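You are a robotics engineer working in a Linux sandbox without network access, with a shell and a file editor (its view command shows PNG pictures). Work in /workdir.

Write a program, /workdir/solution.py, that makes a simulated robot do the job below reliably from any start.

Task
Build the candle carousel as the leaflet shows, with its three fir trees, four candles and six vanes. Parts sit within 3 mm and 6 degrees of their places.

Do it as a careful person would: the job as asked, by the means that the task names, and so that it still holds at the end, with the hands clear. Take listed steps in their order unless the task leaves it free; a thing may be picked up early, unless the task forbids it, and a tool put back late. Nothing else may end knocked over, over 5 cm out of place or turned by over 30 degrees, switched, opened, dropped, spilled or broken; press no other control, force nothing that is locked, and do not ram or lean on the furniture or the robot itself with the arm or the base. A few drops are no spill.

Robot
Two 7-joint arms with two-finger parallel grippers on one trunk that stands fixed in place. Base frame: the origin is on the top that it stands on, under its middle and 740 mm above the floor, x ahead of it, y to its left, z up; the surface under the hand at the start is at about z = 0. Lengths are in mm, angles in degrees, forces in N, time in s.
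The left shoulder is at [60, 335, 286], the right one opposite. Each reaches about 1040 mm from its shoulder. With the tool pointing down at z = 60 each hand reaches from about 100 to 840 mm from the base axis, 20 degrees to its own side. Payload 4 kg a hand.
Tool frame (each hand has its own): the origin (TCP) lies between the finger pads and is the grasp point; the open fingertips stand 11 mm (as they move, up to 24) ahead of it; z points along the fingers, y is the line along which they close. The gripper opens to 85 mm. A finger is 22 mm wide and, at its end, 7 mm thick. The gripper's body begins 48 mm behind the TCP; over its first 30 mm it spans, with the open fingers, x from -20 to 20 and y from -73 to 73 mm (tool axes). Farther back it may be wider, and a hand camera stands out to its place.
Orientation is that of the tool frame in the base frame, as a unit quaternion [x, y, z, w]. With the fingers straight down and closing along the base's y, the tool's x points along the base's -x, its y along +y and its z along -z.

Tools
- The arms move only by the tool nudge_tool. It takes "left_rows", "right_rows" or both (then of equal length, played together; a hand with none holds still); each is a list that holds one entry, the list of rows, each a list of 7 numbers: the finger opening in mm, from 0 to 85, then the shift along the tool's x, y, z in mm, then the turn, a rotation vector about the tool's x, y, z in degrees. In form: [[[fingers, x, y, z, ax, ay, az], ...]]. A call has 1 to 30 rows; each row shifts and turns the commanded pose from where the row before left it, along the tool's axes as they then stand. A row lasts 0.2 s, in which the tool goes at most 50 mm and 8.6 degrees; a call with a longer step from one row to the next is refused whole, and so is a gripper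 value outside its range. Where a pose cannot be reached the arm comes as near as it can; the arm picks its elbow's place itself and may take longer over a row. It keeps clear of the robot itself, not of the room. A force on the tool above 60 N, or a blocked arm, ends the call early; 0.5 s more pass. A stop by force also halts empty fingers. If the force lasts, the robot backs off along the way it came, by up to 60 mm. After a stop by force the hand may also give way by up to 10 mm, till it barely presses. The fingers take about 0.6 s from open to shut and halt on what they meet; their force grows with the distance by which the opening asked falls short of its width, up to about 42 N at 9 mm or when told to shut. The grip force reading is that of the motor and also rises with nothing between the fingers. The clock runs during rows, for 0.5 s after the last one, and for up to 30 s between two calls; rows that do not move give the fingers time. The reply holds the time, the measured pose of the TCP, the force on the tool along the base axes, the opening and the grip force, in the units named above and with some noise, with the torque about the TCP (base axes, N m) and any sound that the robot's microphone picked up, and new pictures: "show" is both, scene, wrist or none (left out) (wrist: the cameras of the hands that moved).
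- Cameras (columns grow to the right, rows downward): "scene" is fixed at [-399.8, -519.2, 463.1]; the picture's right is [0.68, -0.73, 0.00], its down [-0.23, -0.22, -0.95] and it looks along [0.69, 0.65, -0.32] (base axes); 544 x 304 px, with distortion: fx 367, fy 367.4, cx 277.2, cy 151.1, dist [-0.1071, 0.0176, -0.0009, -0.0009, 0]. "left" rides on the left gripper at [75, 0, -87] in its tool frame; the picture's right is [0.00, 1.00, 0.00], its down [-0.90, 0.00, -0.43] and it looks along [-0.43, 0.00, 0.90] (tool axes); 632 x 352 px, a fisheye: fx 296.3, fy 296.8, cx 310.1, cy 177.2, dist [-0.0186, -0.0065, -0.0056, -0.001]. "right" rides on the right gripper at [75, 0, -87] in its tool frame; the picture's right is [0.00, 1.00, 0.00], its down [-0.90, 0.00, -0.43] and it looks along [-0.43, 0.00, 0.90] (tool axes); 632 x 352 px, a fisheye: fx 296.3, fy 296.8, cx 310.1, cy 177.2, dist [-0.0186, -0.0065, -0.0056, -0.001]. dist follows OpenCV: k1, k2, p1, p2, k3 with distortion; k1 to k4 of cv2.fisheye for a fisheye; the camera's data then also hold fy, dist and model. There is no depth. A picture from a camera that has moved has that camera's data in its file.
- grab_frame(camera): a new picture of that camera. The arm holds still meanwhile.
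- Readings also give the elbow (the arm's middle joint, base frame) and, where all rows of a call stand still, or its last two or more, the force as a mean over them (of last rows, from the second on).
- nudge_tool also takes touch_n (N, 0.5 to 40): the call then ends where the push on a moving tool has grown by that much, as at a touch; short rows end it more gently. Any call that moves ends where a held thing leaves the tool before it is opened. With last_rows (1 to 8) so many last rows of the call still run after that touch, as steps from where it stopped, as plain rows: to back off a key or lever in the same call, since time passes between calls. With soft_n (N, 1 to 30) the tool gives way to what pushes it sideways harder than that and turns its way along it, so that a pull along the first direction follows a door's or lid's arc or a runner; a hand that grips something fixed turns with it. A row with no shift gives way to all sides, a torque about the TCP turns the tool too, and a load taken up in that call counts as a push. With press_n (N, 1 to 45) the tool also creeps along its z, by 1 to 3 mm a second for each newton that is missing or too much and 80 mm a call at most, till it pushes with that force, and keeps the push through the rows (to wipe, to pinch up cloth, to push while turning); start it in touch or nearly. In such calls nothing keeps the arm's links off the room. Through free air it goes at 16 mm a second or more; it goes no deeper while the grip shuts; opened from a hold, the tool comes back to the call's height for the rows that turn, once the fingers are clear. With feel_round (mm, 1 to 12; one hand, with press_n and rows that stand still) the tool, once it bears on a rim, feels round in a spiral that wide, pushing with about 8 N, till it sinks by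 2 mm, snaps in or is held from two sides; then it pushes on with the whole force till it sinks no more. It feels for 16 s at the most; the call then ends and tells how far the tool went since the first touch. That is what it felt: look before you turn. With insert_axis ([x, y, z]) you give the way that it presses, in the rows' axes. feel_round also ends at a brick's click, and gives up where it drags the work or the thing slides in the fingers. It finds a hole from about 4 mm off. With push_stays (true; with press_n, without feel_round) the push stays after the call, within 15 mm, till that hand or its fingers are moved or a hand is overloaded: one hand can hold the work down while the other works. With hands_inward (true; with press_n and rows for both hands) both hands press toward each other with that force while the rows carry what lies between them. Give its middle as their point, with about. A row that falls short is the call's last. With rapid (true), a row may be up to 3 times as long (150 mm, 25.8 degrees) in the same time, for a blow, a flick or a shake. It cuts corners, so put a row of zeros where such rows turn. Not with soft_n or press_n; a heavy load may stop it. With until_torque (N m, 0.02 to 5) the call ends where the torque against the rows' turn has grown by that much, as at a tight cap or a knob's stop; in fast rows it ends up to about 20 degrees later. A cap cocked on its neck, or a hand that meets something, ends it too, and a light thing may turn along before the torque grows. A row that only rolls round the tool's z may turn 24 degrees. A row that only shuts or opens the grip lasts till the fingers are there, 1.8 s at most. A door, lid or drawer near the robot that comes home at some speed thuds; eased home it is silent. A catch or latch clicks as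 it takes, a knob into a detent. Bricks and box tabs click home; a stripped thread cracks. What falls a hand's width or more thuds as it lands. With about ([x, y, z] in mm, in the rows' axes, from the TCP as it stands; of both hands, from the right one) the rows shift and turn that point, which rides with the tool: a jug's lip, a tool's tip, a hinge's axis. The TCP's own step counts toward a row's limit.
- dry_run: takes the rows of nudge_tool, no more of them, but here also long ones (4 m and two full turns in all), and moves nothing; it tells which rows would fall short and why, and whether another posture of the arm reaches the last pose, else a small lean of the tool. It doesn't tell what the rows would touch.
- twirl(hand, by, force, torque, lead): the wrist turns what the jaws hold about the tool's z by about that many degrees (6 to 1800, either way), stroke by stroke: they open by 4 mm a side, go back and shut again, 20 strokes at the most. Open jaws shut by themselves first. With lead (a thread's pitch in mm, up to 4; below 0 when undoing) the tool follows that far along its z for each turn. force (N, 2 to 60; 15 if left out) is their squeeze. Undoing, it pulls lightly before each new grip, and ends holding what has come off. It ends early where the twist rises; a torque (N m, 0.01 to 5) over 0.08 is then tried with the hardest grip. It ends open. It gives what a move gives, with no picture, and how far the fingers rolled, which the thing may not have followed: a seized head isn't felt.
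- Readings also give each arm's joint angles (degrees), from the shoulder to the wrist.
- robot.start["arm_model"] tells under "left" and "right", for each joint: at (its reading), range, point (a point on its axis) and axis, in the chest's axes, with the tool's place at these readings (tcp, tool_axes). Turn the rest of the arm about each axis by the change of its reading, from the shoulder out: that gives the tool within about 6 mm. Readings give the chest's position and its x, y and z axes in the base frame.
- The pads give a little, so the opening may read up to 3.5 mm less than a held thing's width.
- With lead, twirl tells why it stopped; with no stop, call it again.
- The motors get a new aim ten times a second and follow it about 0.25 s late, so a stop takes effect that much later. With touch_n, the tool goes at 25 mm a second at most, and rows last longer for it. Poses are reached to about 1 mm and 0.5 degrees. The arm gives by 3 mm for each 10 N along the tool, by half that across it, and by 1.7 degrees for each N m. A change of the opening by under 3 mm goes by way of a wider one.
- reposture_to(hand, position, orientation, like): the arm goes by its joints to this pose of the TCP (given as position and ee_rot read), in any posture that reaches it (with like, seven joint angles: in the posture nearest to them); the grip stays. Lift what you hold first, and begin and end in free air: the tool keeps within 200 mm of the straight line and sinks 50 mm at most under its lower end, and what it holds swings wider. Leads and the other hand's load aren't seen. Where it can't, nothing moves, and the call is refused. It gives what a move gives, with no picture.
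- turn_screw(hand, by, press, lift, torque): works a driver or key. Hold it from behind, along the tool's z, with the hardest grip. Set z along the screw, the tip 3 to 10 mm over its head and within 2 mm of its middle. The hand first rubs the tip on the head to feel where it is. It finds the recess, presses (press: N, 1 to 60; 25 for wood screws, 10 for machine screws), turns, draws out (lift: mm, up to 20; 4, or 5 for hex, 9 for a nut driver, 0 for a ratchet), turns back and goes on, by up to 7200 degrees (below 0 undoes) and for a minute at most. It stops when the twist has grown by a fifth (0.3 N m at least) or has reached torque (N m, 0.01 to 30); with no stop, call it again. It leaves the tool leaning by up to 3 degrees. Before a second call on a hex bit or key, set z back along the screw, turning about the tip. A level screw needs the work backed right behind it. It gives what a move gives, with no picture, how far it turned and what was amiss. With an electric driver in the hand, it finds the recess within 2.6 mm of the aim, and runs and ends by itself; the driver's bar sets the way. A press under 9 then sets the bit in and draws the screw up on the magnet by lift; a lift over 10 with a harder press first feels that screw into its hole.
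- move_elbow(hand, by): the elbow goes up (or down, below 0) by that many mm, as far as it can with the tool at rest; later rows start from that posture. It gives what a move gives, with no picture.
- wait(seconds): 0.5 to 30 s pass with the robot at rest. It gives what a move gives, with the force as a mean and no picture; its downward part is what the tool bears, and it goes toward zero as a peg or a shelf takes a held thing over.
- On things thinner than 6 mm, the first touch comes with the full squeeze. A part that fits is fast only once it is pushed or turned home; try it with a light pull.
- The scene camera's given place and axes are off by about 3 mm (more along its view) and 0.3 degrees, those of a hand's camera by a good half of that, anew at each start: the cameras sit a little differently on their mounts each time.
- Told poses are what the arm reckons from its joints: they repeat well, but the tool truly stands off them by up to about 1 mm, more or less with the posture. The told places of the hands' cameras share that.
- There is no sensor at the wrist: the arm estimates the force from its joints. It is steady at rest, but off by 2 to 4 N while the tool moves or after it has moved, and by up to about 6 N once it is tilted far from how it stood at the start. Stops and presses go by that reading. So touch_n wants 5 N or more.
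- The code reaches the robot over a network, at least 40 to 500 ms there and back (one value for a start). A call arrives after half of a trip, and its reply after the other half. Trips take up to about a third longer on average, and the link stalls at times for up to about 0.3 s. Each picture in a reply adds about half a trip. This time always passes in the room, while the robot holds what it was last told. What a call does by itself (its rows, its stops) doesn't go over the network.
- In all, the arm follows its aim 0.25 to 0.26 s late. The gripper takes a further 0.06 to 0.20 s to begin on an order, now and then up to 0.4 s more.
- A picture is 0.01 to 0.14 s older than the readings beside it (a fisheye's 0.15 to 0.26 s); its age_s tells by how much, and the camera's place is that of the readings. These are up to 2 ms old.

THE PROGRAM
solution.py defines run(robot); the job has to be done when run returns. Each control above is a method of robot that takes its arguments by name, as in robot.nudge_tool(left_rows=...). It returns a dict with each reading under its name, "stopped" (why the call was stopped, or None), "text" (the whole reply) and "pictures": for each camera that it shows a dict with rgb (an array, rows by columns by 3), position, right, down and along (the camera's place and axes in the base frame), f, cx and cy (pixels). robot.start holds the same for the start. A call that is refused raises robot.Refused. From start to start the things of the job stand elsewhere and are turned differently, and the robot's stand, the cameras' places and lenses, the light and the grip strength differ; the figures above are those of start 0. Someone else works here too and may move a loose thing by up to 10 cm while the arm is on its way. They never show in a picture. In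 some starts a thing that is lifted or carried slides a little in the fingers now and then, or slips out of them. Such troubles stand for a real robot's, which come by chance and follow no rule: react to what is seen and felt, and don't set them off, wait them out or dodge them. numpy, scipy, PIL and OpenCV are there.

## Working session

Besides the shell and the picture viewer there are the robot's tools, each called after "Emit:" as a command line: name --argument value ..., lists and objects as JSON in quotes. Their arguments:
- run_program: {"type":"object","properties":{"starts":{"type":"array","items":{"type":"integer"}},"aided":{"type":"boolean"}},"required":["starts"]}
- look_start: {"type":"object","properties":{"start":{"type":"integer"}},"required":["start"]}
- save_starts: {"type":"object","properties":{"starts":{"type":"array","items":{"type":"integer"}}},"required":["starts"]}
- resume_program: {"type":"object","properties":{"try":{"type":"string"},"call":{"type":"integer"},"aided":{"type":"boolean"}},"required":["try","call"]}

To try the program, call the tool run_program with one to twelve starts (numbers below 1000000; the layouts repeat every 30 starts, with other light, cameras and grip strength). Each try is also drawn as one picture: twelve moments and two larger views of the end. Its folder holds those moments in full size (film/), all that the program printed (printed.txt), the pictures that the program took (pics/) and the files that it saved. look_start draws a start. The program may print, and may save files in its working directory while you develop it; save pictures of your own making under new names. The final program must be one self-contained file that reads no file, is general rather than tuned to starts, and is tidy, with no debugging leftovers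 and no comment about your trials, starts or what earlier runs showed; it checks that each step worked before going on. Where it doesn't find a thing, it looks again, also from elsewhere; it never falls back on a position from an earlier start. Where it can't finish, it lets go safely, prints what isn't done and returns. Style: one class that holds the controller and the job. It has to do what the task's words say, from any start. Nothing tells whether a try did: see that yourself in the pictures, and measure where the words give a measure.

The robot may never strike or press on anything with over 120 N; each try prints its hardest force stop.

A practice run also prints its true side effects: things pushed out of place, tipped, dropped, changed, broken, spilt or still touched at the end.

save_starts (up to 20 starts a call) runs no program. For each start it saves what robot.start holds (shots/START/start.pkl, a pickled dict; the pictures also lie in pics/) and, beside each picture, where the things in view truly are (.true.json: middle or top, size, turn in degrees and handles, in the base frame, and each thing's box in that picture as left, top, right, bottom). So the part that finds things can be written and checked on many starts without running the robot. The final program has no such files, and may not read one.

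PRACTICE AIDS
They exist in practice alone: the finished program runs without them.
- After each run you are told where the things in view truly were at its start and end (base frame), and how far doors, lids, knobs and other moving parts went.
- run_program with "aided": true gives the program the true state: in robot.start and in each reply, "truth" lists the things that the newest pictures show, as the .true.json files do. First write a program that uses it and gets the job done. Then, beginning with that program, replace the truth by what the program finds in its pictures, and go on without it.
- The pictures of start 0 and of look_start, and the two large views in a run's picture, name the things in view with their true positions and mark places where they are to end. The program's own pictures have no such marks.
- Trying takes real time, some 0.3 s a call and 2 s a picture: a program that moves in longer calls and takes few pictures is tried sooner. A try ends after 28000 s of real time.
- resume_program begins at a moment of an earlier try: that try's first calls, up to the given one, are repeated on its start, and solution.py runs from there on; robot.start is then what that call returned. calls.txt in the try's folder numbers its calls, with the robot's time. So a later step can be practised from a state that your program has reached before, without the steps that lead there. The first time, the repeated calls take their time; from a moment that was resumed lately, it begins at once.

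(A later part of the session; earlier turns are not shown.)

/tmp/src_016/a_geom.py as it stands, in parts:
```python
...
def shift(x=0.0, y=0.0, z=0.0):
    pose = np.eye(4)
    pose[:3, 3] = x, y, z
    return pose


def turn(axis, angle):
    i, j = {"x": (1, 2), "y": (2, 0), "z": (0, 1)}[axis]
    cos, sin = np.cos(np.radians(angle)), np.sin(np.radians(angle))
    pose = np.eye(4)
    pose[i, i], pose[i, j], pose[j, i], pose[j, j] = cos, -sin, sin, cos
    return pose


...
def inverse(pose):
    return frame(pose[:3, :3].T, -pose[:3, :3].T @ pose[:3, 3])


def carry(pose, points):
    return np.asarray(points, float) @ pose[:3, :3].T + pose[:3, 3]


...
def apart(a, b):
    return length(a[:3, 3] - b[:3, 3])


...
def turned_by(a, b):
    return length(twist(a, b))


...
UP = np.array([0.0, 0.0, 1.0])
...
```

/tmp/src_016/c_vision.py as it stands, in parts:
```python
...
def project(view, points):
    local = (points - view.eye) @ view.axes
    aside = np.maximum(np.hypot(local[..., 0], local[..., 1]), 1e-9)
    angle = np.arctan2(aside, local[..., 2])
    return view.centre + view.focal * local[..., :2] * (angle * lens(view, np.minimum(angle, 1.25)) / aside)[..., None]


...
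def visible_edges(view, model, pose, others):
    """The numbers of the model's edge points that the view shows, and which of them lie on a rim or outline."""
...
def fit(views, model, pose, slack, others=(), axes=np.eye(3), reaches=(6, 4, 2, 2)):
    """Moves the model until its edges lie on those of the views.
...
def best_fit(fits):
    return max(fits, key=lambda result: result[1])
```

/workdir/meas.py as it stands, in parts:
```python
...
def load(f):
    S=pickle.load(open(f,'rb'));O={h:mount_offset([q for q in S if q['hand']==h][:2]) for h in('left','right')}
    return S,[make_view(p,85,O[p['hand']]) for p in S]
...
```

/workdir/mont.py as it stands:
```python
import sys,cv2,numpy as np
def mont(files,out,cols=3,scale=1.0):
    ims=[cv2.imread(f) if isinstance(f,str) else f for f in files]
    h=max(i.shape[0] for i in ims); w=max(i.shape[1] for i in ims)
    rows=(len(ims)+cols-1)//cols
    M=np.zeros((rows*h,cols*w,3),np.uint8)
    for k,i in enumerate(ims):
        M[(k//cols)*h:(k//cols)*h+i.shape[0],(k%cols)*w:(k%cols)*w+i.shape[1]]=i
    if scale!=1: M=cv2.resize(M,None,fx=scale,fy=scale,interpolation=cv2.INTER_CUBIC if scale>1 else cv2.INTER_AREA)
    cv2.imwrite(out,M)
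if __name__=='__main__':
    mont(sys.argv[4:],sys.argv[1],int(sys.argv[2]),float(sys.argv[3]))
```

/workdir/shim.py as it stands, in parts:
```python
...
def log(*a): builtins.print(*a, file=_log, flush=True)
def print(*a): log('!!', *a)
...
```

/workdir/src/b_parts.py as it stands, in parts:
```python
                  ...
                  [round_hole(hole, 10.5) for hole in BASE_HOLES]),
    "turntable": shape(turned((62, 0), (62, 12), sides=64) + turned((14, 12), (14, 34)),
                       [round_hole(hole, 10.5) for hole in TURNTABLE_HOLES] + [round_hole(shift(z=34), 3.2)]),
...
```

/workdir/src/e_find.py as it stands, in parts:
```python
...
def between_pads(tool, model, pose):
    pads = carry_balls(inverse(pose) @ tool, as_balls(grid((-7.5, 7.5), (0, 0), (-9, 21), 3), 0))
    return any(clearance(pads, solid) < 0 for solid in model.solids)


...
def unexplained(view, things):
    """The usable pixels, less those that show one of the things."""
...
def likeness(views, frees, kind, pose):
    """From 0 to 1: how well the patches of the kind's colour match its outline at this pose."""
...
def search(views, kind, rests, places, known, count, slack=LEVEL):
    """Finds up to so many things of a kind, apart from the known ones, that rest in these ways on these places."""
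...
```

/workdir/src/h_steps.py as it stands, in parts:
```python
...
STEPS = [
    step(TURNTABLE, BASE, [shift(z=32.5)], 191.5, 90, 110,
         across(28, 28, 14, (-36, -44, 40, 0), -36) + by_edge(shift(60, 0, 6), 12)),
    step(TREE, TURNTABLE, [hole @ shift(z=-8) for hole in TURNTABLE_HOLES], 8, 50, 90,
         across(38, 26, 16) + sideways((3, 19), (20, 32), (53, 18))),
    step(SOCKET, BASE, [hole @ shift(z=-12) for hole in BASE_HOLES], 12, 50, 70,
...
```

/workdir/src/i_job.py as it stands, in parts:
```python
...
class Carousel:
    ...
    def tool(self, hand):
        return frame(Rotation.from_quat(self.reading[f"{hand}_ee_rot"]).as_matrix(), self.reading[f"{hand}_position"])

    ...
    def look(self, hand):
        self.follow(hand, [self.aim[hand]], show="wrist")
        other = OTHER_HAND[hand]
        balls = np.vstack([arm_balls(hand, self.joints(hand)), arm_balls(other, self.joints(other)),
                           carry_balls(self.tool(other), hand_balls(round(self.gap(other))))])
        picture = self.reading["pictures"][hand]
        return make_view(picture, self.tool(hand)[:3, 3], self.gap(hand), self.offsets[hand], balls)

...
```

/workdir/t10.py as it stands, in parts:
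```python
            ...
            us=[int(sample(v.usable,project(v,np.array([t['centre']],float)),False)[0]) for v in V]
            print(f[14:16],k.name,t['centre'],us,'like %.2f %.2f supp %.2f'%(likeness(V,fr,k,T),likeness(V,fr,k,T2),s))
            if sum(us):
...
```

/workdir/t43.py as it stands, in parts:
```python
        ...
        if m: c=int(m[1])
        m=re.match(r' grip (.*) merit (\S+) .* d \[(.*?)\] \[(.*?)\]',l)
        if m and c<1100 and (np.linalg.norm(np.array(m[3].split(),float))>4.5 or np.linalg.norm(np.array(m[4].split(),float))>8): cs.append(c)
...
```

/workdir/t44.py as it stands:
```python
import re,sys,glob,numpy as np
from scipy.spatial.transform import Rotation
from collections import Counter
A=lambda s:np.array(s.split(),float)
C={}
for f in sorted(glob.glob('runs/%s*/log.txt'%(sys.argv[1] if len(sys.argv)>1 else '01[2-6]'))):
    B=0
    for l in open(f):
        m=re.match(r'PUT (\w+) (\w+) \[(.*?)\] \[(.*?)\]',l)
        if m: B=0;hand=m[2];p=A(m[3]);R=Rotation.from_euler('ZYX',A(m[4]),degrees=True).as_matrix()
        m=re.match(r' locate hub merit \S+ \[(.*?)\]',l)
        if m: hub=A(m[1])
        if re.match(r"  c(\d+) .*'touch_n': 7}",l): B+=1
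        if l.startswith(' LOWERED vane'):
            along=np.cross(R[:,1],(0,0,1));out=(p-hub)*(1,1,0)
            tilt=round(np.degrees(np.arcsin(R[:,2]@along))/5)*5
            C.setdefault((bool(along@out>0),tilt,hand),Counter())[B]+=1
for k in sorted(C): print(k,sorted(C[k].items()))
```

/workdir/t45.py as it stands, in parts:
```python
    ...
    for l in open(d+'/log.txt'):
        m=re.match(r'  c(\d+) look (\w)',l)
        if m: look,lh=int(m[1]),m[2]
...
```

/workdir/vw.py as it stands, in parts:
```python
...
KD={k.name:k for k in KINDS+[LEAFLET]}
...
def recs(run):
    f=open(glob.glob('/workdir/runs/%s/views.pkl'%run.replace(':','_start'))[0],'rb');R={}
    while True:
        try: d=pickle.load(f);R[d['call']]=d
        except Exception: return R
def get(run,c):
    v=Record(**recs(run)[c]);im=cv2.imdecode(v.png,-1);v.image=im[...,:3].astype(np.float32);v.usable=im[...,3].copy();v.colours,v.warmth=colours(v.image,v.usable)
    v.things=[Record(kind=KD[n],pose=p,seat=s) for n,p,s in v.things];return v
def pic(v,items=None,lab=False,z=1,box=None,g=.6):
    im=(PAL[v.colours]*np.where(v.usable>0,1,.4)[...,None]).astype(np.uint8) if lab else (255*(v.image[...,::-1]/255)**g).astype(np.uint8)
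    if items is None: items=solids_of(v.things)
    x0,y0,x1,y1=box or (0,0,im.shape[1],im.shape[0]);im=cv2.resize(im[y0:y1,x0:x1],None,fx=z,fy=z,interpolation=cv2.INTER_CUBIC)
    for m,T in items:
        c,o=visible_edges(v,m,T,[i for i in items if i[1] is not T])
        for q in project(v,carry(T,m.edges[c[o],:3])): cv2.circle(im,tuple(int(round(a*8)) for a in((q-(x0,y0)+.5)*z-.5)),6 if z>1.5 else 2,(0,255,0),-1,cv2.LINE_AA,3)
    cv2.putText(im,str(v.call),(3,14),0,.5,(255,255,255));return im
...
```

```bash
cd /workdir; grep -av '^  c\|^ locate\|^ grip' runs/021_start145/log.txt | sed 's/  */ /g' | cut -c1-150 | head -40; python3 t44.py 017; python3 - <<'E'
import re,glob
from vw import *
G=STEPS[-1].grips
for f in sorted(glob.glob('runs/017*/log.txt')):
    t=open(f).read()
    for m in re.finditer(r'PICK vane .*? grip (\d+)',t):
        s=round(turned_by(G[int(m[1])].skew,np.eye(4)))
        if s:
            rest=t[m.end():];rest=rest[:re.search(r'PICK|END',rest).start()]
            g=re.search(r'gap (\S+) +\n[^\n]*gap (\S+) +\n[^\n]*look.*\n grip vane merit (\S+).* d (.*)',rest)
            print(f[5:-8],s,g and g.groups(),re.findall('Setback: (.*)',rest),'LAYDOWN' in rest)
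E
```

```text
offsets {'left': array([ 0.7, -2.6, -0.8]), 'right': array([ 1.1, -1.2, -1.5])}
!! nopick vane [ 80.9 327.1 28.4] [ 53.8 -0. 162.3]
!! SHOVE vane [ 80.9 327.1 28.4] [ 53.8 -0. 162.3] True cpu 2
SEEK vane [ 80.9 327.1 28.4] [ 53.8 -0. 162.3]
SEEK got 0.24 [ 70.9 348.5 28.5] [-43.9 -0. 162.3] cpu 24
!! nopick vane [ 70.9 348.5 28.5] [-43.9 -0. 162.3]
!! SHOVE vane [ 70.9 348.5 28.5] [-43.9 -0. 162.3] True cpu 1
SEEK vane [ 70.9 348.5 28.5] [-43.9 -0. 162.3]
!! Setback: the vane is not to be seen
SEEK vane [350. 92.5 0. ] [0. 0. 0.]
!! Setback: the vane is not to be seen
SEEK vane [350. 92.5 0. ] [0. 0. 0.]
!! Setback: the vane is not to be seen
SEEK vane [350. 92.5 0. ] [0. 0. 0.]
!! Setback: the vane is not to be seen
SEEK vane [350. 92.5 0. ] [0. 0. 0.]
!! Setback: the vane is not to be seen
SEEK vane [350. 92.5 0. ] [0. 0. 0.]
SEEK got 0.17 [109.6 311.9 12.4] [ 4. -79.2 -174. ] cpu 27
PICK vane [109.6 311.9 12.4] right grip 41 [154.5 314.7 36.6] [ 174.3 -50.6 -177.6] cost 6.6 cpu 1.0
 noroute right [ 0.9 -15. 0.6 70. 0.5 62.1 -0.1] [ 62.2 77.4 0. 26.3 -45.3 99.7 114.9] [(11, 13), (36, -3)] arm 58 goal 94
 noroute right [ 0.9 -15. 0.6 70. 0.5 62.1 -0.1] [ 62.2 77.4 0. 26.3 -45.3 99.7 114.9] [(11, 13), (36, -3)] arm 177 goal 228
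 noroute right [ 0.9 -15. 0.6 70. 0.5 62.1 -0.1] [ 62.2 77.4 0. 26.3 -45.3 99.7 114.9] [(11, 13), (36, -3)] arm 177 goal 228
 noroute right [ 0.9 -15. 0.6 70. 0.5 62.1 -0.1] [ 62.2 77.4 0. 26.3 -45.3 99.7 114.9] [(11, 13), (36, -3)] arm 177 goal 228
!! Setback: there is no free way for the right hand
PICK vane [109.6 311.9 12.4] right grip 61 [154. 311.1 36.8] [-18.9 50.1 174.5] cost 5.5 cpu 1.0
 noroute right [ 0.9 -15. 0.6 70. 0.5 62.1 -0.1] [ 61.1 68.8 0. 46.4 -47.5 86.1 -64.6] [(11, 13), (36, -2)] arm 204 goal 267
 noroute right [ 0.9 -15. 0.6 70. 0.5 62.1 -0.1] [ 61.1 68.8 0. 46.4 -47.5 86.1 -64.6] [(11, 13), (36, -2)] arm 204 goal 267
 noroute right [ 0.9 -15. 0.6 70. 0.5 62.1 -0.1] [ 61.1 68.8 0. 46.4 -47.5 86.1 -64.6] [(11, 13), (36, -2)] arm 204 goal 267
 noroute right [ 0.9 -15. 0.6 70. 0.5 62.1 -0.1] [ 61.1 68.8 0. 46.4 -47.5 86.1 -64.6] [(11, 13), (36, -2)] arm 204 goal 267
!! Setback: there is no free way for the right hand
PICK vane [109.6 311.9 12.4] right grip 41 [154.5 314.7 36.6] [ 174.3 -50.6 -177.6] cost 6.6 cpu 1.0
 noroute right [ 0.9 -15. 0.6 70. 0.5 62.1 -0.1] [ 62.2 77.4 0. 26.3 -45.3 99.7 114.9] [(11, 13), (36, -3)] arm 177 goal 228
 noroute right [ 0.9 -15. 0.6 70. 0.5 62.1 -0.1] [ 62.2 77.4 0. 26.3 -45.3 99.7 114.9] [(11, 13), (36, -3)] arm 177 goal 228
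 noroute right [ 0.9 -15. 0.6 70. 0.5 62.1 -0.1] [ 62.2 77.4 0. 26.3 -45.3 99.7 114.9] [(11, 13), (36, -3)] arm 177 goal 228
 noroute right [ 0.9 -15. 0.6 70. 0.5 62.1 -0.1] [ 62.2 77.4 0. 26.3 -45.3 99.7 114.9] [(11, 13), (36, -3)] arm 177 goal 228
!! Setback: there is no free way for the right hand
PICK vane [109.6 311.9 12.4] right grip 61 [154. 311.1 36.8] [-18.9 50.1 174.5] cost 5.5 cpu 1.0
!! SHOVE vane [109.6 311.9 12.4] [ 4. -79.2 -174. ] True cpu 0
SEEK vane [109.6 311.9 12.4] [ 4. -79.2 -174. ]
(True, 0, 'left') [(1, 43), (3, 6)]
(True, 0, 'right') [(1, 13), (2, 2), (3, 4)]
(True, 10, 'left') [(1, 1)]
(True, 20, 'left') [(1, 1)]
(True, 35, 'left') [(2, 1)]
017_start129 14 ('13.1', '13.1', '0.93', '[-0.   0.   0.6] [ 0.7  1.7 -0.2]') [] False
017_start145 14 ('13.1', '13.1', '0.68', '[0.2 0.1 0.6] [-0.3 -1.3  0.1]') [] False
017_start145 14 ('14.0', '13.1', '0.98', '[ 1.8 -0.3 -0.7] [-2.  -3.3 -0.8]') ['the vane left the left hand'] False
017_start145 14 ('13.1', '13.1', '0.85', '[ 0.2 -0.4  2.7] [2.3 2.4 0.1]') ['no hand can get at the vane', 'no hand can get at the vane', 'no hand can get at the vane', 'no hand can get at the vane', 'no hand can get at the vane', 'no hand can get at the vane', 'no hand can get at the vane', 'no hand can get at the vane', 'no hand can get at the vane', 'no hand can get at the vane', 'no hand can get at the vane', 'no hand can get at the vane', 'no hand can get at the vane', 'no hand can get at the vane', 'no hand can get at the vane'] False
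017_start71 14 ('13.3', '13.3', '0.92', '[-1.7  0.3 -2.1] [-2.5 -4.3  0.6]') [] False
017_start73 14 ('13.1', '13.1', '0.71', '[ 0.7  0.  -1.5] [ 1.6 -1.9  0.2]') [] False
017_start81 14 ('13.1', '13.1', '0.60', '[-0.  -0.1  0.3] [-0.3 -1.3 -0.4]') [] False
017_start81 14 ('13.1', '13.1', '0.86', '[-0.   0.1  1. ] [ 0.4  1.1 -0.2]') [] False
017_start90 14 ('13.2', '13.2', '0.62', '[-0.1 -0.4  0.3] [-0.2 -1.8 -0.4]') [] False
017_start90 14 ('13.2', '13.2', '0.92', '[-1.2  0.   0.2] [-0.   1.5 -0.1]') [] False
017_start91 14 ('13.2', '13.2', '0.77', '[-1.3  0.  -1.7] [ 0.5  4.5 -0.1]') [] False
017_start94 14 ('12.7', '12.7', '0.86', '[-0.2  0.1  0. ] [-0.5  0.8 -0.4]') [] False
017_start98 14 ('13.3', '13.3', '0.92', '[0.1 0.1 0.9] [ 1.4  2.1 -0.1]') [] False
017_start98 14 ('13.3', '13.3', '0.87', '[ 0.2 -0.   0.8] [-0.4 -1.5  0.1]') ['the right hand did not get to its goal: '] False
017_start98 14 ('13.3', '13.3', '0.92', '[-0.4  0.  -0.9] [-1.7  2.2 -0.1]') ['the vane left the left hand'] False
017_start98 14 ('12.5', '11.9', '0.84', '[-11.2   0.1   2.6] [-0.1 31.8  0.6]') [] True
```

```bash
cd /workdir && cat > t49.py <<'E'
from vw import *
import os,re
for d in sorted(glob.glob('runs/01[3-7]*')):
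    if d.endswith('85'): continue
    run=os.path.basename(d).replace('_start',':');recs.cache_clear();cs=[]
    for l in open(d+'/log.txt'):
        m=re.match(r'  c(\d+) look',l)
        if m: c=int(m[1])
        m=re.match(r' grip (.*) merit (\S+) .* d \[(.*?)\] \[(.*?)\]',l)
        if m and c<1100 and (np.linalg.norm(np.array(m[3].split(),float))>5 or np.linalg.norm(np.array(m[4].split(),float))>8): cs.append(c)
    for c in cs:
        v=get(run,c);n,hp=v.held[v.hand];M=KD[n].model
        def refit(start, slack=(3, 0.7, 3, 1, 5, 1), reaches=(14, 10, 6, 4, 2, 2)):
            return fit([v],M,start,slack,axes=v.tool[:3,:3],reaches=reaches)
        S=lambda slide:v.tool@shift(z=15)@slide@shift(z=-15)@inverse(hp)
        p,s=refit(S(np.eye(4)),(0.7,0.5,0.7,0.5,1,1),(3,2,2))
        ok=lambda F:[f for f in F if between_pads(v.tool,M,f[0])]+[(p,s)]
        q,t=best_fit(ok([refit(S(shift(z=o)@turn('y',a))) for o,a in (product((0,7),range(-36,37,12)) if s<.55 else [(0,0)])]))
        q2,t2=refit(q,reaches=(6,4,2,2))
        q3,t3=best_fit(ok([refit(S(shift(x,0,o)@turn('y',a))) for x,o,a in product((0,7,-7),(0,7,-7),range(-36,37,12))]))
        D=lambda a,b:(np.round((inverse(v.tool)@b-inverse(v.tool)@a)[:3,3],1).tolist(),round(turned_by(a,b),1))
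        print(run,c,n,'%.2f %.2f'%(s,t),D(p,q),'| %.2f'%t2,D(q,q2),'| %.2f'%t3,D(q,q3))
E
python3 t49.py; python3 vw.py 017:71 -z 228 231 237
```

```text
013:41 363 socket 0.24 0.42 ([-12.4, 0.3, -1.5], np.float64(30.5)) | 0.38 ([1.0, 0.0, -2.1], np.float64(0.4)) | 0.92 ([-2.5, -0.2, 11.1], np.float64(31.8))
013:41 445 socket 0.32 0.55 ([3.7, 0.2, 7.9], np.float64(7.4)) | 0.57 ([-0.1, 0.0, 0.2], np.float64(0.3)) | 0.55 ([0.0, 0.0, 0.0], np.float64(0.0))
013:41 448 socket 0.38 0.63 ([20.4, 0.5, -8.2], np.float64(57.4)) | 0.59 ([-0.1, 0.1, -0.0], np.float64(0.8)) | 0.63 ([0.0, 0.0, 0.0], np.float64(0.0))
013:42 308 candle 0.38 0.94 ([7.9, -0.9, -2.5], np.float64(8.7)) | 0.92 ([0.2, -0.0, -0.4], np.float64(0.2)) | 0.96 ([-0.5, 0.0, 1.7], np.float64(1.2))
013:47 576 vane 0.38 0.65 ([4.8, 0.4, -4.0], np.float64(7.0)) | 0.66 ([0.1, 0.0, -0.1], np.float64(0.4)) | 0.65 ([0.0, 0.0, 0.0], np.float64(0.0))
013:47 703 vane 0.42 0.89 ([7.6, 0.9, 1.4], np.float64(3.2)) | 0.90 ([-0.1, 0.0, 0.3], np.float64(0.1)) | 0.89 ([0.0, 0.0, 0.0], np.float64(0.0))
013:51 123 tree 0.45 0.79 ([2.0, 0.0, 4.2], np.float64(11.2)) | 0.78 ([-0.1, 0.0, 0.0], np.float64(0.2)) | 0.79 ([0.0, -0.0, -0.0], np.float64(0.1))
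014:53 377 hub 0.27 0.74 ([4.2, -0.1, 9.1], np.float64(2.1)) | 0.75 ([0.1, -0.0, -0.1], np.float64(1.0)) | 0.76 ([0.0, 0.0, 0.1], np.float64(5.3))
014:55 398 hub 0.40 0.78 ([-1.4, -0.6, 4.2], np.float64(10.1)) | 0.74 ([0.1, -0.0, -0.2], np.float64(2.7)) | 0.79 ([0.4, -0.1, -0.8], np.float64(46.1))
014:55 655 vane 0.34 0.62 ([-1.4, -0.4, 6.9], np.float64(5.7)) | 0.62 ([-0.2, 0.1, 0.6], np.float64(1.2)) | 0.62 ([0.0, 0.0, 0.0], np.float64(0.0))
014:59 237 candle 0.63 0.85 ([5.5, -0.1, -0.4], np.float64(8.6)) | 0.81 ([0.0, -0.1, 0.2], np.float64(0.8)) | 0.98 ([-4.3, -0.1, 9.9], np.float64(12.4))
014:59 371 hub 0.71 0.94 ([-0.1, 0.2, -0.1], np.float64(8.0)) | 0.94 ([0.0, -0.1, -0.0], np.float64(0.4)) | 0.95 ([0.1, 0.1, 0.1], np.float64(0.5))
015:60 667 vane 0.55 0.94 ([-3.8, 0.4, 3.8], np.float64(1.9)) | 0.91 ([0.0, 0.0, -0.1], np.float64(0.2)) | 0.94 ([0.0, 0.0, 0.0], np.float64(0.0))
015:69 511 vane 0.38 0.74 ([-13.2, 0.4, 9.4], np.float64(23.2)) | 0.71 ([-2.9, -0.0, 1.9], np.float64(3.3)) | 0.74 ([7.1, -0.5, -4.9], np.float64(14.6))
015:69 514 vane 0.47 0.90 ([-13.5, -0.3, -6.9], np.float64(29.8)) | 0.85 ([0.2, 0.0, 0.6], np.float64(1.2)) | 0.90 ([0.0, 0.0, 0.0], np.float64(0.0))
015:80 599 vane 0.74 0.92 ([3.0, 0.0, -0.2], np.float64(8.6)) | 0.92 ([-0.3, 0.0, 0.5], np.float64(0.1)) | 0.92 ([-0.7, 0.0, 0.9], np.float64(0.4))
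016:119 561 vane 0.47 0.90 ([5.5, 0.2, 1.5], np.float64(2.8)) | 0.89 ([-0.3, -0.0, 1.0], np.float64(0.4)) | 0.90 ([-0.0, 0.0, 0.1], np.float64(0.1))
016:61 784 vane 0.20 0.46 ([-5.8, -2.7, -11.4], np.float64(23.8)) | 0.43 ([0.4, 0.2, -0.9], np.float64(0.4)) | 0.49 ([5.3, -0.1, 11.4], np.float64(21.6))
016:61 798 vane 0.48 0.48 ([0.0, 0.0, 0.0], np.float64(0.0)) | 0.47 ([1.5, 0.3, -0.5], np.float64(3.6)) | 0.58 ([10.8, 0.1, -9.2], np.float64(4.1))
016:68 462 vane 0.50 0.70 ([-2.0, 0.1, 2.3], np.float64(0.8)) | 0.56 ([0.5, 0.0, -0.9], np.float64(2.1)) | 0.73 ([-1.4, 0.0, 1.3], np.float64(1.6))
016:70 403 vane 0.49 0.63 ([-4.6, 0.3, 5.4], np.float64(7.8)) | 0.66 ([-0.3, 0.1, 0.4], np.float64(0.8)) | 0.77 ([-6.0, -0.0, -2.0], np.float64(29.3))
016:72 272 candle 0.65 0.95 ([2.2, -0.3, -4.9], np.float64(1.3)) | 0.95 ([1.0, -0.1, -2.6], np.float64(1.4)) | 0.98 ([0.2, -0.0, -0.7], np.float64(0.4))
017:149 610 vane 0.35 0.92 ([-4.8, -0.1, 1.4], np.float64(7.8)) | 0.90 ([0.1, -0.0, 0.1], np.float64(0.1)) | 0.93 ([-0.0, -0.0, 0.2], np.float64(0.1))
017:71 228 candle 0.53 0.81 ([-8.8, -0.6, 8.1], np.float64(16.3)) | 0.81 ([1.8, -0.2, 2.7], np.float64(3.4)) | 0.81 ([0.0, 0.0, 0.0], np.float64(0.0))
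017:71 231 candle 0.55 0.78 ([-7.3, 0.9, 8.8], np.float64(3.5)) | 0.75 ([-1.4, -0.0, 3.6], np.float64(0.6)) | 0.92 ([-32.6, -0.4, -29.8], np.float64(23.5))
017:73 598 vane 0.62 0.92 ([5.1, 0.2, 3.3], np.float64(2.9)) | 0.92 ([-0.1, 0.0, 0.5], np.float64(0.2)) | 0.92 ([0.0, 0.0, 0.0], np.float64(0.0))
017:73 632 vane 0.21 0.75 ([-9.2, 0.3, 7.3], np.float64(6.6)) | 0.76 ([-0.2, 0.0, 0.1], np.float64(0.2)) | 0.94 ([6.8, -0.6, -8.2], np.float64(1.8))
017:73 654 vane 0.46 0.89 ([-5.5, 0.2, -5.5], np.float64(2.6)) | 0.89 ([0.2, 0.0, -1.4], np.float64(1.0)) | 0.91 ([0.1, -0.0, -1.5], np.float64(1.1))
017:91 194 socket 0.27 0.98 ([-0.3, -0.2, -6.5], np.float64(0.4)) | 0.97 ([0.1, 0.0, -0.1], np.float64(0.1)) | 0.98 ([0.0, 0.0, 0.0], np.float64(0.0))
017:91 601 vane 0.53 0.83 ([4.7, 0.0, -0.1], np.float64(9.4)) | 0.80 ([-0.2, -0.0, 0.5], np.float64(0.3)) | 0.83 ([0.0, 0.0, 0.0], np.float64(0.0))
017:98 747 vane 0.39 0.84 ([-10.5, -0.2, 3.4], np.float64(31.5)) | 0.80 ([-0.1, -0.1, 0.2], np.float64(0.3)) | 0.84 ([0.0, 0.0, 0.0], np.float64(0.0))
```

View /workdir/v/a.png

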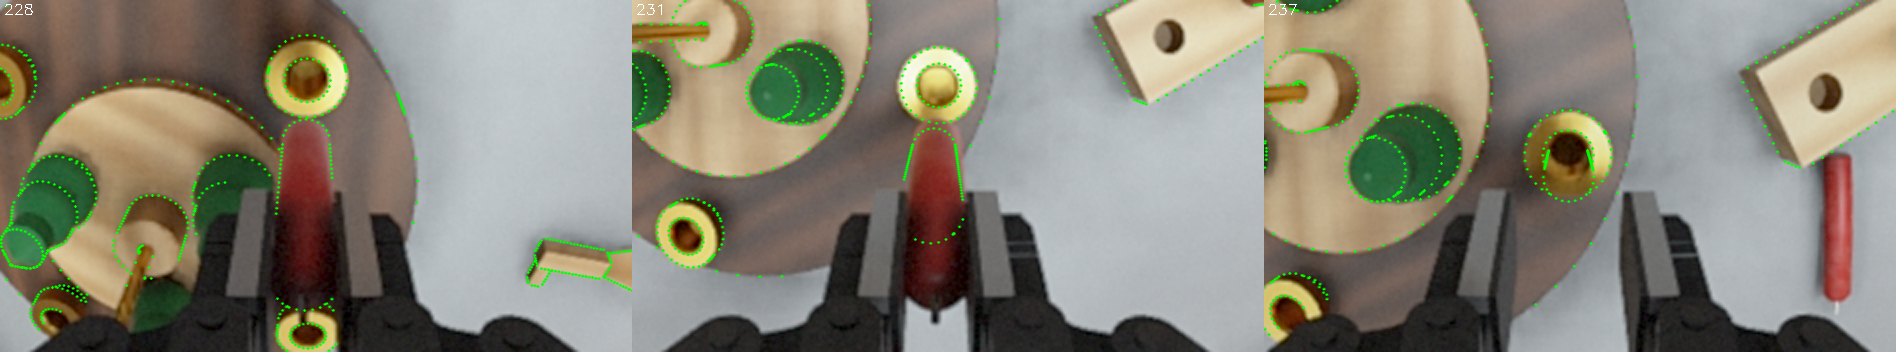

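```bash
cd /workdir && cat src/d_view.py | sed -n 24,100p; cat > t50.py <<'E'
# collect grip views
from vw import *
import os,re
A=lambda s:np.array(s.split(),float)
D=[]
for d in sorted(glob.glob('runs/01[3-7]*')):
    if d.endswith('t85'): continue
    run=os.path.basename(d).replace('_start',':');chain=[]
    for l in open(d+'/log.txt'):
        m=re.match(r'  c(\d+) look (\w)',l)
        if m: c=int(m[1]);h=m[2]
        m=re.match(r' grip (.*) merit (\S+) .* d \[(.*?)\] \[(.*?)\]',l)
        if l.startswith('PICK'): chain=[]
        if m and c<1100:
            big=np.linalg.norm(A(m[3]))>3 or np.linalg.norm(A(m[4])*(1,1,m[1]=='vane'))>4.5
            first=not chain or chain[-1]['hand']!=h
            r=dict(run=run,c=c,hand=h,kind=m[1],merit=float(m[2]),big=big,first=first,dirty=any(x['big'] for x in chain if x['hand']==h),d=A(m[3]),a=A(m[4]),ok=False);chain.append(r);D.append(r)
        m=re.match(r' LOWERED \S+ height \S+ calls (\d+)',l)
        if m:
            for r in chain: r['ok']=int(m[1])
pickle.dump(D,open('/tmp/grips.pkl','wb'))
from collections import Counter
print(len(D),Counter((r['kind'],r['first'],bool(r['big'])) for r in D))
for k in ('turntable','tree','socket','candle','column','hub','vane'):
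    print(k,np.percentile([r['merit'] for r in D if r['kind']==k and not r['big']],[0,2,10,50,90]).round(2))
print([(r['run'],r['c'],r['kind'],r['ok']) for r in D if r['big'] and not r['first'] and not r['dirty']])
E
python3 t50.py
```

```text
def beside_fingers(view, gap):
    """The part of a hand camera's picture that the lens lights and the hand does not hide."""
    height, width = view.image.shape[:2]
    usable = cv2.circle(np.zeros((height, width), np.uint8), (width // 2, height // 2), int(0.475 * width), 1, -1)
    usable[:3] = usable[-20:] = 0
    tip, (inner, outer, crank) = finger(gap)
    half = gap / 2
    pieces = [(11, [(half - 0.5, tip + 0.5), (half + 9, tip + 0.5), (half + 13, tip - 10), (half + 14, tip - 38),
                    (half - 0.5, tip - 38)]),
              (14, [(half + 8, tip - 36), (half + 15, tip - 37), outer + (5, 4), crank + (7, 0), (half, -70)]),
              (20.5, [inner + (-6, 4), inner + (0, 7), inner + (7, 2), (25, -75), (7, -72)])]
    return fill(view, usable, [carry(view.tool, [(x, side * y, z) for x in (-wide, 0, wide) for y, z in outline])
                               for wide, outline in pieces for side in (1, -1)], value=0)


def colours(image, usable):
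    """Sorts the pixels by material. The grey table, the least warm of the large areas, serves as white."""
    level = np.log(cv2.GaussianBlur(image, (0, 0), 0.8) + 4)
    tint = level[..., :2] - level[..., 1:]
    greyish = (usable > 0) & (np.abs(tint).max(2) < 0.25) & (level[..., 1] > np.log(45))
    white, bright = np.zeros(2, np.float32), np.median(level)
    if greyish.sum() > 500:
        tints, levels = tint[greyish][::7], level[..., 1][greyish][::7]
        near = tints.sum(1) <= np.percentile(tints.sum(1), 30)
        for _ in range(3):
            white, bright = np.median(tints[near], 0), np.median(levels[near])
            near = length(tints - white) <= max(0.04, length(tints - white).min())
    red, yellow = np.moveaxis(tint - white, 2, 0)
    shade = level[..., 1] - bright
    grey = np.hypot(red, yellow) < 0.08 - 0.16 * np.minimum(shade, 0)

    def with_fringe(patch):
        return (cv2.blur(patch.astype(np.float32), (3, 3)) > 0.25) & ~grey | patch & (shade > 0)

    rules = {GREEN: with_fringe((red < -0.25) & (yellow > 0.1)),
             RED: with_fringe(red > 0.25 + 0.7 * np.maximum(yellow, 0) - 0.15 * np.minimum(shade, -0.3)),
             BRASS: with_fringe((yellow > 0.16) & (yellow > 0.08 + 1.85 * red)
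                                | (shade > 0.35) & (red < 0.05) & (yellow > 0.05)),
             PALE: (yellow > 0.16) & (yellow > 0.98 * red) & (shade > -1.5),
             DARK: (red > 0.04 - 0.12 * shade) & (shade < -0.15) | (shade < -1.6),
             TABLE: grey}
    return np.select(list(rules.values()), list(rules), OTHER).astype(np.uint8), red + 0.1 * shade


def make_view(picture, position, gap, offset, balls=np.zeros((0, 4))):
    """A hand camera's picture with all that is needed to measure in it, taken with the TCP at this position.

    The offset corrects the camera's mount, and the balls cover what else of the robot may be in sight.
    """
    left, _, right = np.linalg.svd(np.array([picture["right"], picture["down"], picture["along"]], float).T)
    tool = frame(left @ right @ MOUNT[:3, :3].T, position)
    view = Record(image=np.asarray(picture["rgb"], np.float32), tool=tool, axes=left @ right,
                  eye=carry(tool, MOUNT[:3, 3] + offset), centre=np.array([picture["cx"], picture["cy"]]) - 0.5,
                  focal=np.array([picture["f"], picture["fy"]]), dist=picture["dist"])
    view.usable = beside_fingers(view, gap)
    for ball in balls:
        ray = unit(ball[:3] - view.eye)
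        if between(ray, view.axes[:, 2]) < 75:
            rim = unit(np.cross(spokes(12) @ view.axes.T, ray))
            fill(view, view.usable, [ball[:3] + (ball[3] + 2) * rim], value=0)
    view.colours, view.warmth = colours(view.image, view.usable)
    return view


def mount_offset(picture):
    """How far a hand camera sits from its told place, from where its picture shows the open pads."""
    edges = np.vstack([edge_line(*np.multiply(ends, (1, side, 1)), -UP, -UP, spacing)
                       for ends, spacing in zip(PAD_EDGES, (1.4, 1.6, 0.8, 3.1)) for side in (1, -1)])
    pads = Record(solids=[], edges=edges, is_hole=np.ones(len(edges), bool), middle=np.zeros(3), radius=0)
    view = make_view(picture, np.zeros(3), 85, np.zeros(3))
    view.eye, view.axes, view.usable = MOUNT[:3, 3], MOUNT[:3, :3], np.ones_like(view.usable)
    fits = [fit([view], pads, shift(*start), (3, 3, 3, 0, 0, 0), reaches=(12, 8, 5, 3, 2, 2))
            for start in [(0, 0, 0), *product((-2, 2), (-1.5, 1.5), (-2, 2))]]
    return -best_fit(fits)[0][:3, 3]


2942 Counter({('vane', False, False): 730, ('vane', True, False): 715, ('socket', False, False): 203, ('socket', True, False): 201, ('candle', False, False): 198, ('candle', True, False): 197, ('tree', True, False): 157, ('tree', False, False): 153, ('column', True, False): 56, ('column', False, False): 55, ('turntable', False, False): 51, ('hub', True, False): 51, ('turntable', True, False): 50, ('hub', False, False): 50, ('vane', True, True): 26, ('vane', False, True): 24, ('tree', True, True): 5, ('candle', False, True): 5, ('socket', False, True): 3, ('tree', False, True): 2, ('turntable', False, True): 2, ('hub', True, True): 2, ('candle', True, True): 2, ('socket', True, True): 1, ('hub', False, True): 1, ('turntable', True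, True): 1, ('column', True, True): 1})
turntable [0.58 0.63 0.75 0.84 0.87]
tree [0.6  0.69 0.73 0.81 0.86]
socket [0.51 0.8  0.86 0.93 0.97]
candle [0.57 0.64 0.76 0.91 0.98]
column [0.56 0.58 0.66 0.76 0.83]
hub [0.54 0.79 0.84 0.9  0.94]
vane [0.37 0.63 0.73 0.86 0.93]
[('013:42', 109, 'tree', 3), ('013:42', 308, 'candle', 3), ('013:47', 576, 'vane', 9), ('013:47', 686, 'vane', 3), ('013:47', 703, 'vane', 3), ('013:51', 801, 'vane', 3), ('014:46', 42, 'turntable', 4), ('014:46', 616, 'vane', 3), ('014:54', 199, 'tree', 3), ('014:56', 832, 'vane', 3), ('014:59', 237, 'candle', 14), ('015:60', 431, 'vane', 9), ('015:60', 576, 'vane', 9), ('015:60', 667, 'vane', 3), ('015:80', 575, 'vane', 9), ('015:84', 45, 'turntable', 4), ('015:84', 350, 'hub', 3), ('015:86', 544, 'vane', 9), ('016:112', 524, 'vane', 3), ('016:115', 686, 'vane', 3), ('016:119', 561, 'vane', 9), ('017:149', 610, 'vane', False), ('017:71', 228, 'candle', 3), ('017:73', 598, 'vane', 3), ('017:73', 710, 'vane', 3), ('017:91', 194, 'socket', 3), ('017:91', 601, 'vane', 3), ('017:98', 582, 'vane', 3), ('017:98', 638, 'vane', 3)]
```

```bash
cd /workdir && cat > t51.py <<'E'
from vw import *
D=pickle.load(open('/tmp/grips.pkl','rb'))
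L=[(r['run'],r['c']) for r in D if r['big'] and not r['first'] and not r['dirty']]+[('013:41',363),('017:73',632),('016:68',462),('016:70',403),('015:69',511),('016:72',272),('014:53',377),('014:55',398),('013:51',123),('014:55',655),('017:73',654)]
ims=[]
for run,c in L:
    recs.cache_clear();v=get(run,c);n,hp=v.held[v.hand];K=KD[n];M=K.model
    def refit(start, slack=(3, 0.7, 3, 1, 5, 1), reaches=(14, 10, 6, 4, 2, 2)):
        return fit([v],M,start,slack,axes=v.tool[:3,:3],reaches=reaches)
    S=lambda slide:v.tool@shift(z=15)@slide@shift(z=-15)@inverse(hp)
    p,s=refit(S(np.eye(4)),(0.7,0.5,0.7,0.5,1,1),(3,2,2))
    q,t=best_fit([refit(S(shift(z=o)@turn('y',a))) for o,a in (product((0,7),range(-36,37,12)) if s<.55 else [(0,0)])])
    me=min((x for x in v.things if x.kind is K),key=lambda x:apart(x.pose,p));fr=[unexplained(v,[x for x in v.things if x is not me])]
    l=[likeness([v],fr,K,x) for x in (p,q)]
    g=carry(hp,UP*15)
    print(run,c,n,'sup %.2f %.2f like %.2f %.2f'%(s,t,*l),(carry(inverse(v.tool)@q,g)-UP*15).round(),round(turned_by(p,q)))
    cx,cy=np.clip(project(v,carry(p,M.middle)).astype(int),(90,90),(542,262));box=(cx-90,cy-90,cx+90,cy+90)
    im=pic(v,[(M,p)],z=2,box=box)
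    ch,o=visible_edges(v,M,q,[])
    for u in project(v,carry(q,M.edges[ch[o],:3])): cv2.circle(im,tuple(int(round(a*8)) for a in((u-box[:2]+.5)*2-.5)),6,(255,60,0),-1,cv2.LINE_AA,3)
    cv2.putText(im,run,(50,14),0,.5,(255,255,255));ims.append(im)
mont(ims[:20],'v/a.png',5);mont(ims[20:],'v/b.png',5)
E
python3 t51.py
```

```text
013:42 109 tree sup 0.37 0.81 like 0.64 0.81 [3. 0. 3.] 3
013:42 308 candle sup 0.38 0.94 like 0.44 0.77 [-0.  0. -2.] 9
013:47 576 vane sup 0.38 0.65 like 0.34 0.89 [ 6. -1. -0.] 7
013:47 686 vane sup 0.67 0.90 like 0.92 0.98 [-2. -0.  3.] 3
013:47 703 vane sup 0.42 0.89 like 0.30 0.80 [ 3. -0.  1.] 3
013:51 801 vane sup 0.69 0.91 like 0.80 0.89 [1. 0. 2.] 1
014:46 42 turntable sup 0.33 0.85 like 0.51 0.76 [ 3. -0.  2.] 2
014:46 616 vane sup 0.66 0.76 like 0.79 0.81 [-0. -0.  2.] 5
014:54 199 tree sup 0.56 0.84 like 0.62 0.62 [ 2. -0. -0.] 6
014:56 832 vane sup 0.18 0.68 like 0.39 0.88 [ 3. -0.  4.] 8
014:59 237 candle sup 0.63 0.85 like 0.03 0.09 [-3.  0.  0.] 9
015:60 431 vane sup 0.70 0.96 like 0.84 0.89 [-3. -0.  2.] 0
015:60 576 vane sup 0.59 0.93 like 0.56 0.75 [2. 0. 1.] 3
015:60 667 vane sup 0.55 0.94 like 0.76 0.94 [-4. -0.  4.] 2
015:80 575 vane sup 0.66 0.77 like 0.75 0.78 [ 1. -0.  1.] 5
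015:84 45 turntable sup 0.40 0.78 like 0.33 0.84 [4. 0. 2.] 1
015:84 350 hub sup 0.46 0.93 like 0.92 0.93 [-0.  0.  4.] 0
015:86 544 vane sup 0.64 0.75 like 0.80 0.84 [ 0. -0.  5.] 5
016:112 524 vane sup 0.37 0.70 like 0.31 0.80 [ 2. -0. -1.] 1
016:115 686 vane sup 0.62 0.76 like 0.84 0.83 [-1. -0.  2.] 1
016:119 561 vane sup 0.47 0.90 like 0.36 0.76 [1. 0. 1.] 3
017:149 610 vane sup 0.35 0.92 like 0.49 0.93 [-2.  0.  4.] 8
017:71 228 candle sup 0.53 0.81 like 0.96 0.01 [ 6. -1. 10.] 16
017:73 598 vane sup 0.62 0.92 like 0.44 0.89 [1. 0. 3.] 3
017:73 710 vane sup 0.67 0.83 like 0.80 0.81 [ 1.  0. -0.] 5
017:91 194 socket sup 0.27 0.98 like 0.00 0.10 [ 0.  0. -6.] 0
017:91 601 vane sup 0.53 0.83 like 0.49 0.79 [-0.  0.  2.] 9
017:98 582 vane sup 0.62 0.73 like 0.84 0.85 [ 1. -0. -1.] 4
017:98 638 vane sup 0.68 0.83 like 0.73 0.74 [ 2.  0. -1.] 6
013:41 363 socket sup 0.24 0.42 like 0.24 0.72 [ 2.  0. -3.] 31
017:73 632 vane sup 0.21 0.75 like 0.11 0.12 [-6.  0.  9.] 7
016:68 462 vane sup 0.50 0.77 like 0.78 0.37 [-3. -0. 11.] 26
016:70 403 vane sup 0.49 0.71 like 0.60 0.20 [-3.  0. 12.] 25
015:69 511 vane sup 0.38 0.76 like 0.74 0.76 [-2.  0.  9.] 24
016:72 272 candle sup 0.65 0.95 like 0.58 0.71 [ 1.  0. -5.] 1
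014:53 377 hub sup 0.27 0.74 like 0.55 0.91 [3. 0. 9.] 2
014:55 398 hub sup 0.40 0.78 like 0.42 0.42 [ 2. -0.  5.] 10
013:51 123 tree sup 0.45 0.79 like 0.88 0.91 [2. 1. 4.] 11
014:55 655 vane sup 0.34 0.62 like 0.57 0.57 [-0. -1.  5.] 6
017:73 654 vane sup 0.46 0.89 like 0.46 0.82 [-8.  0. -4.] 3
```

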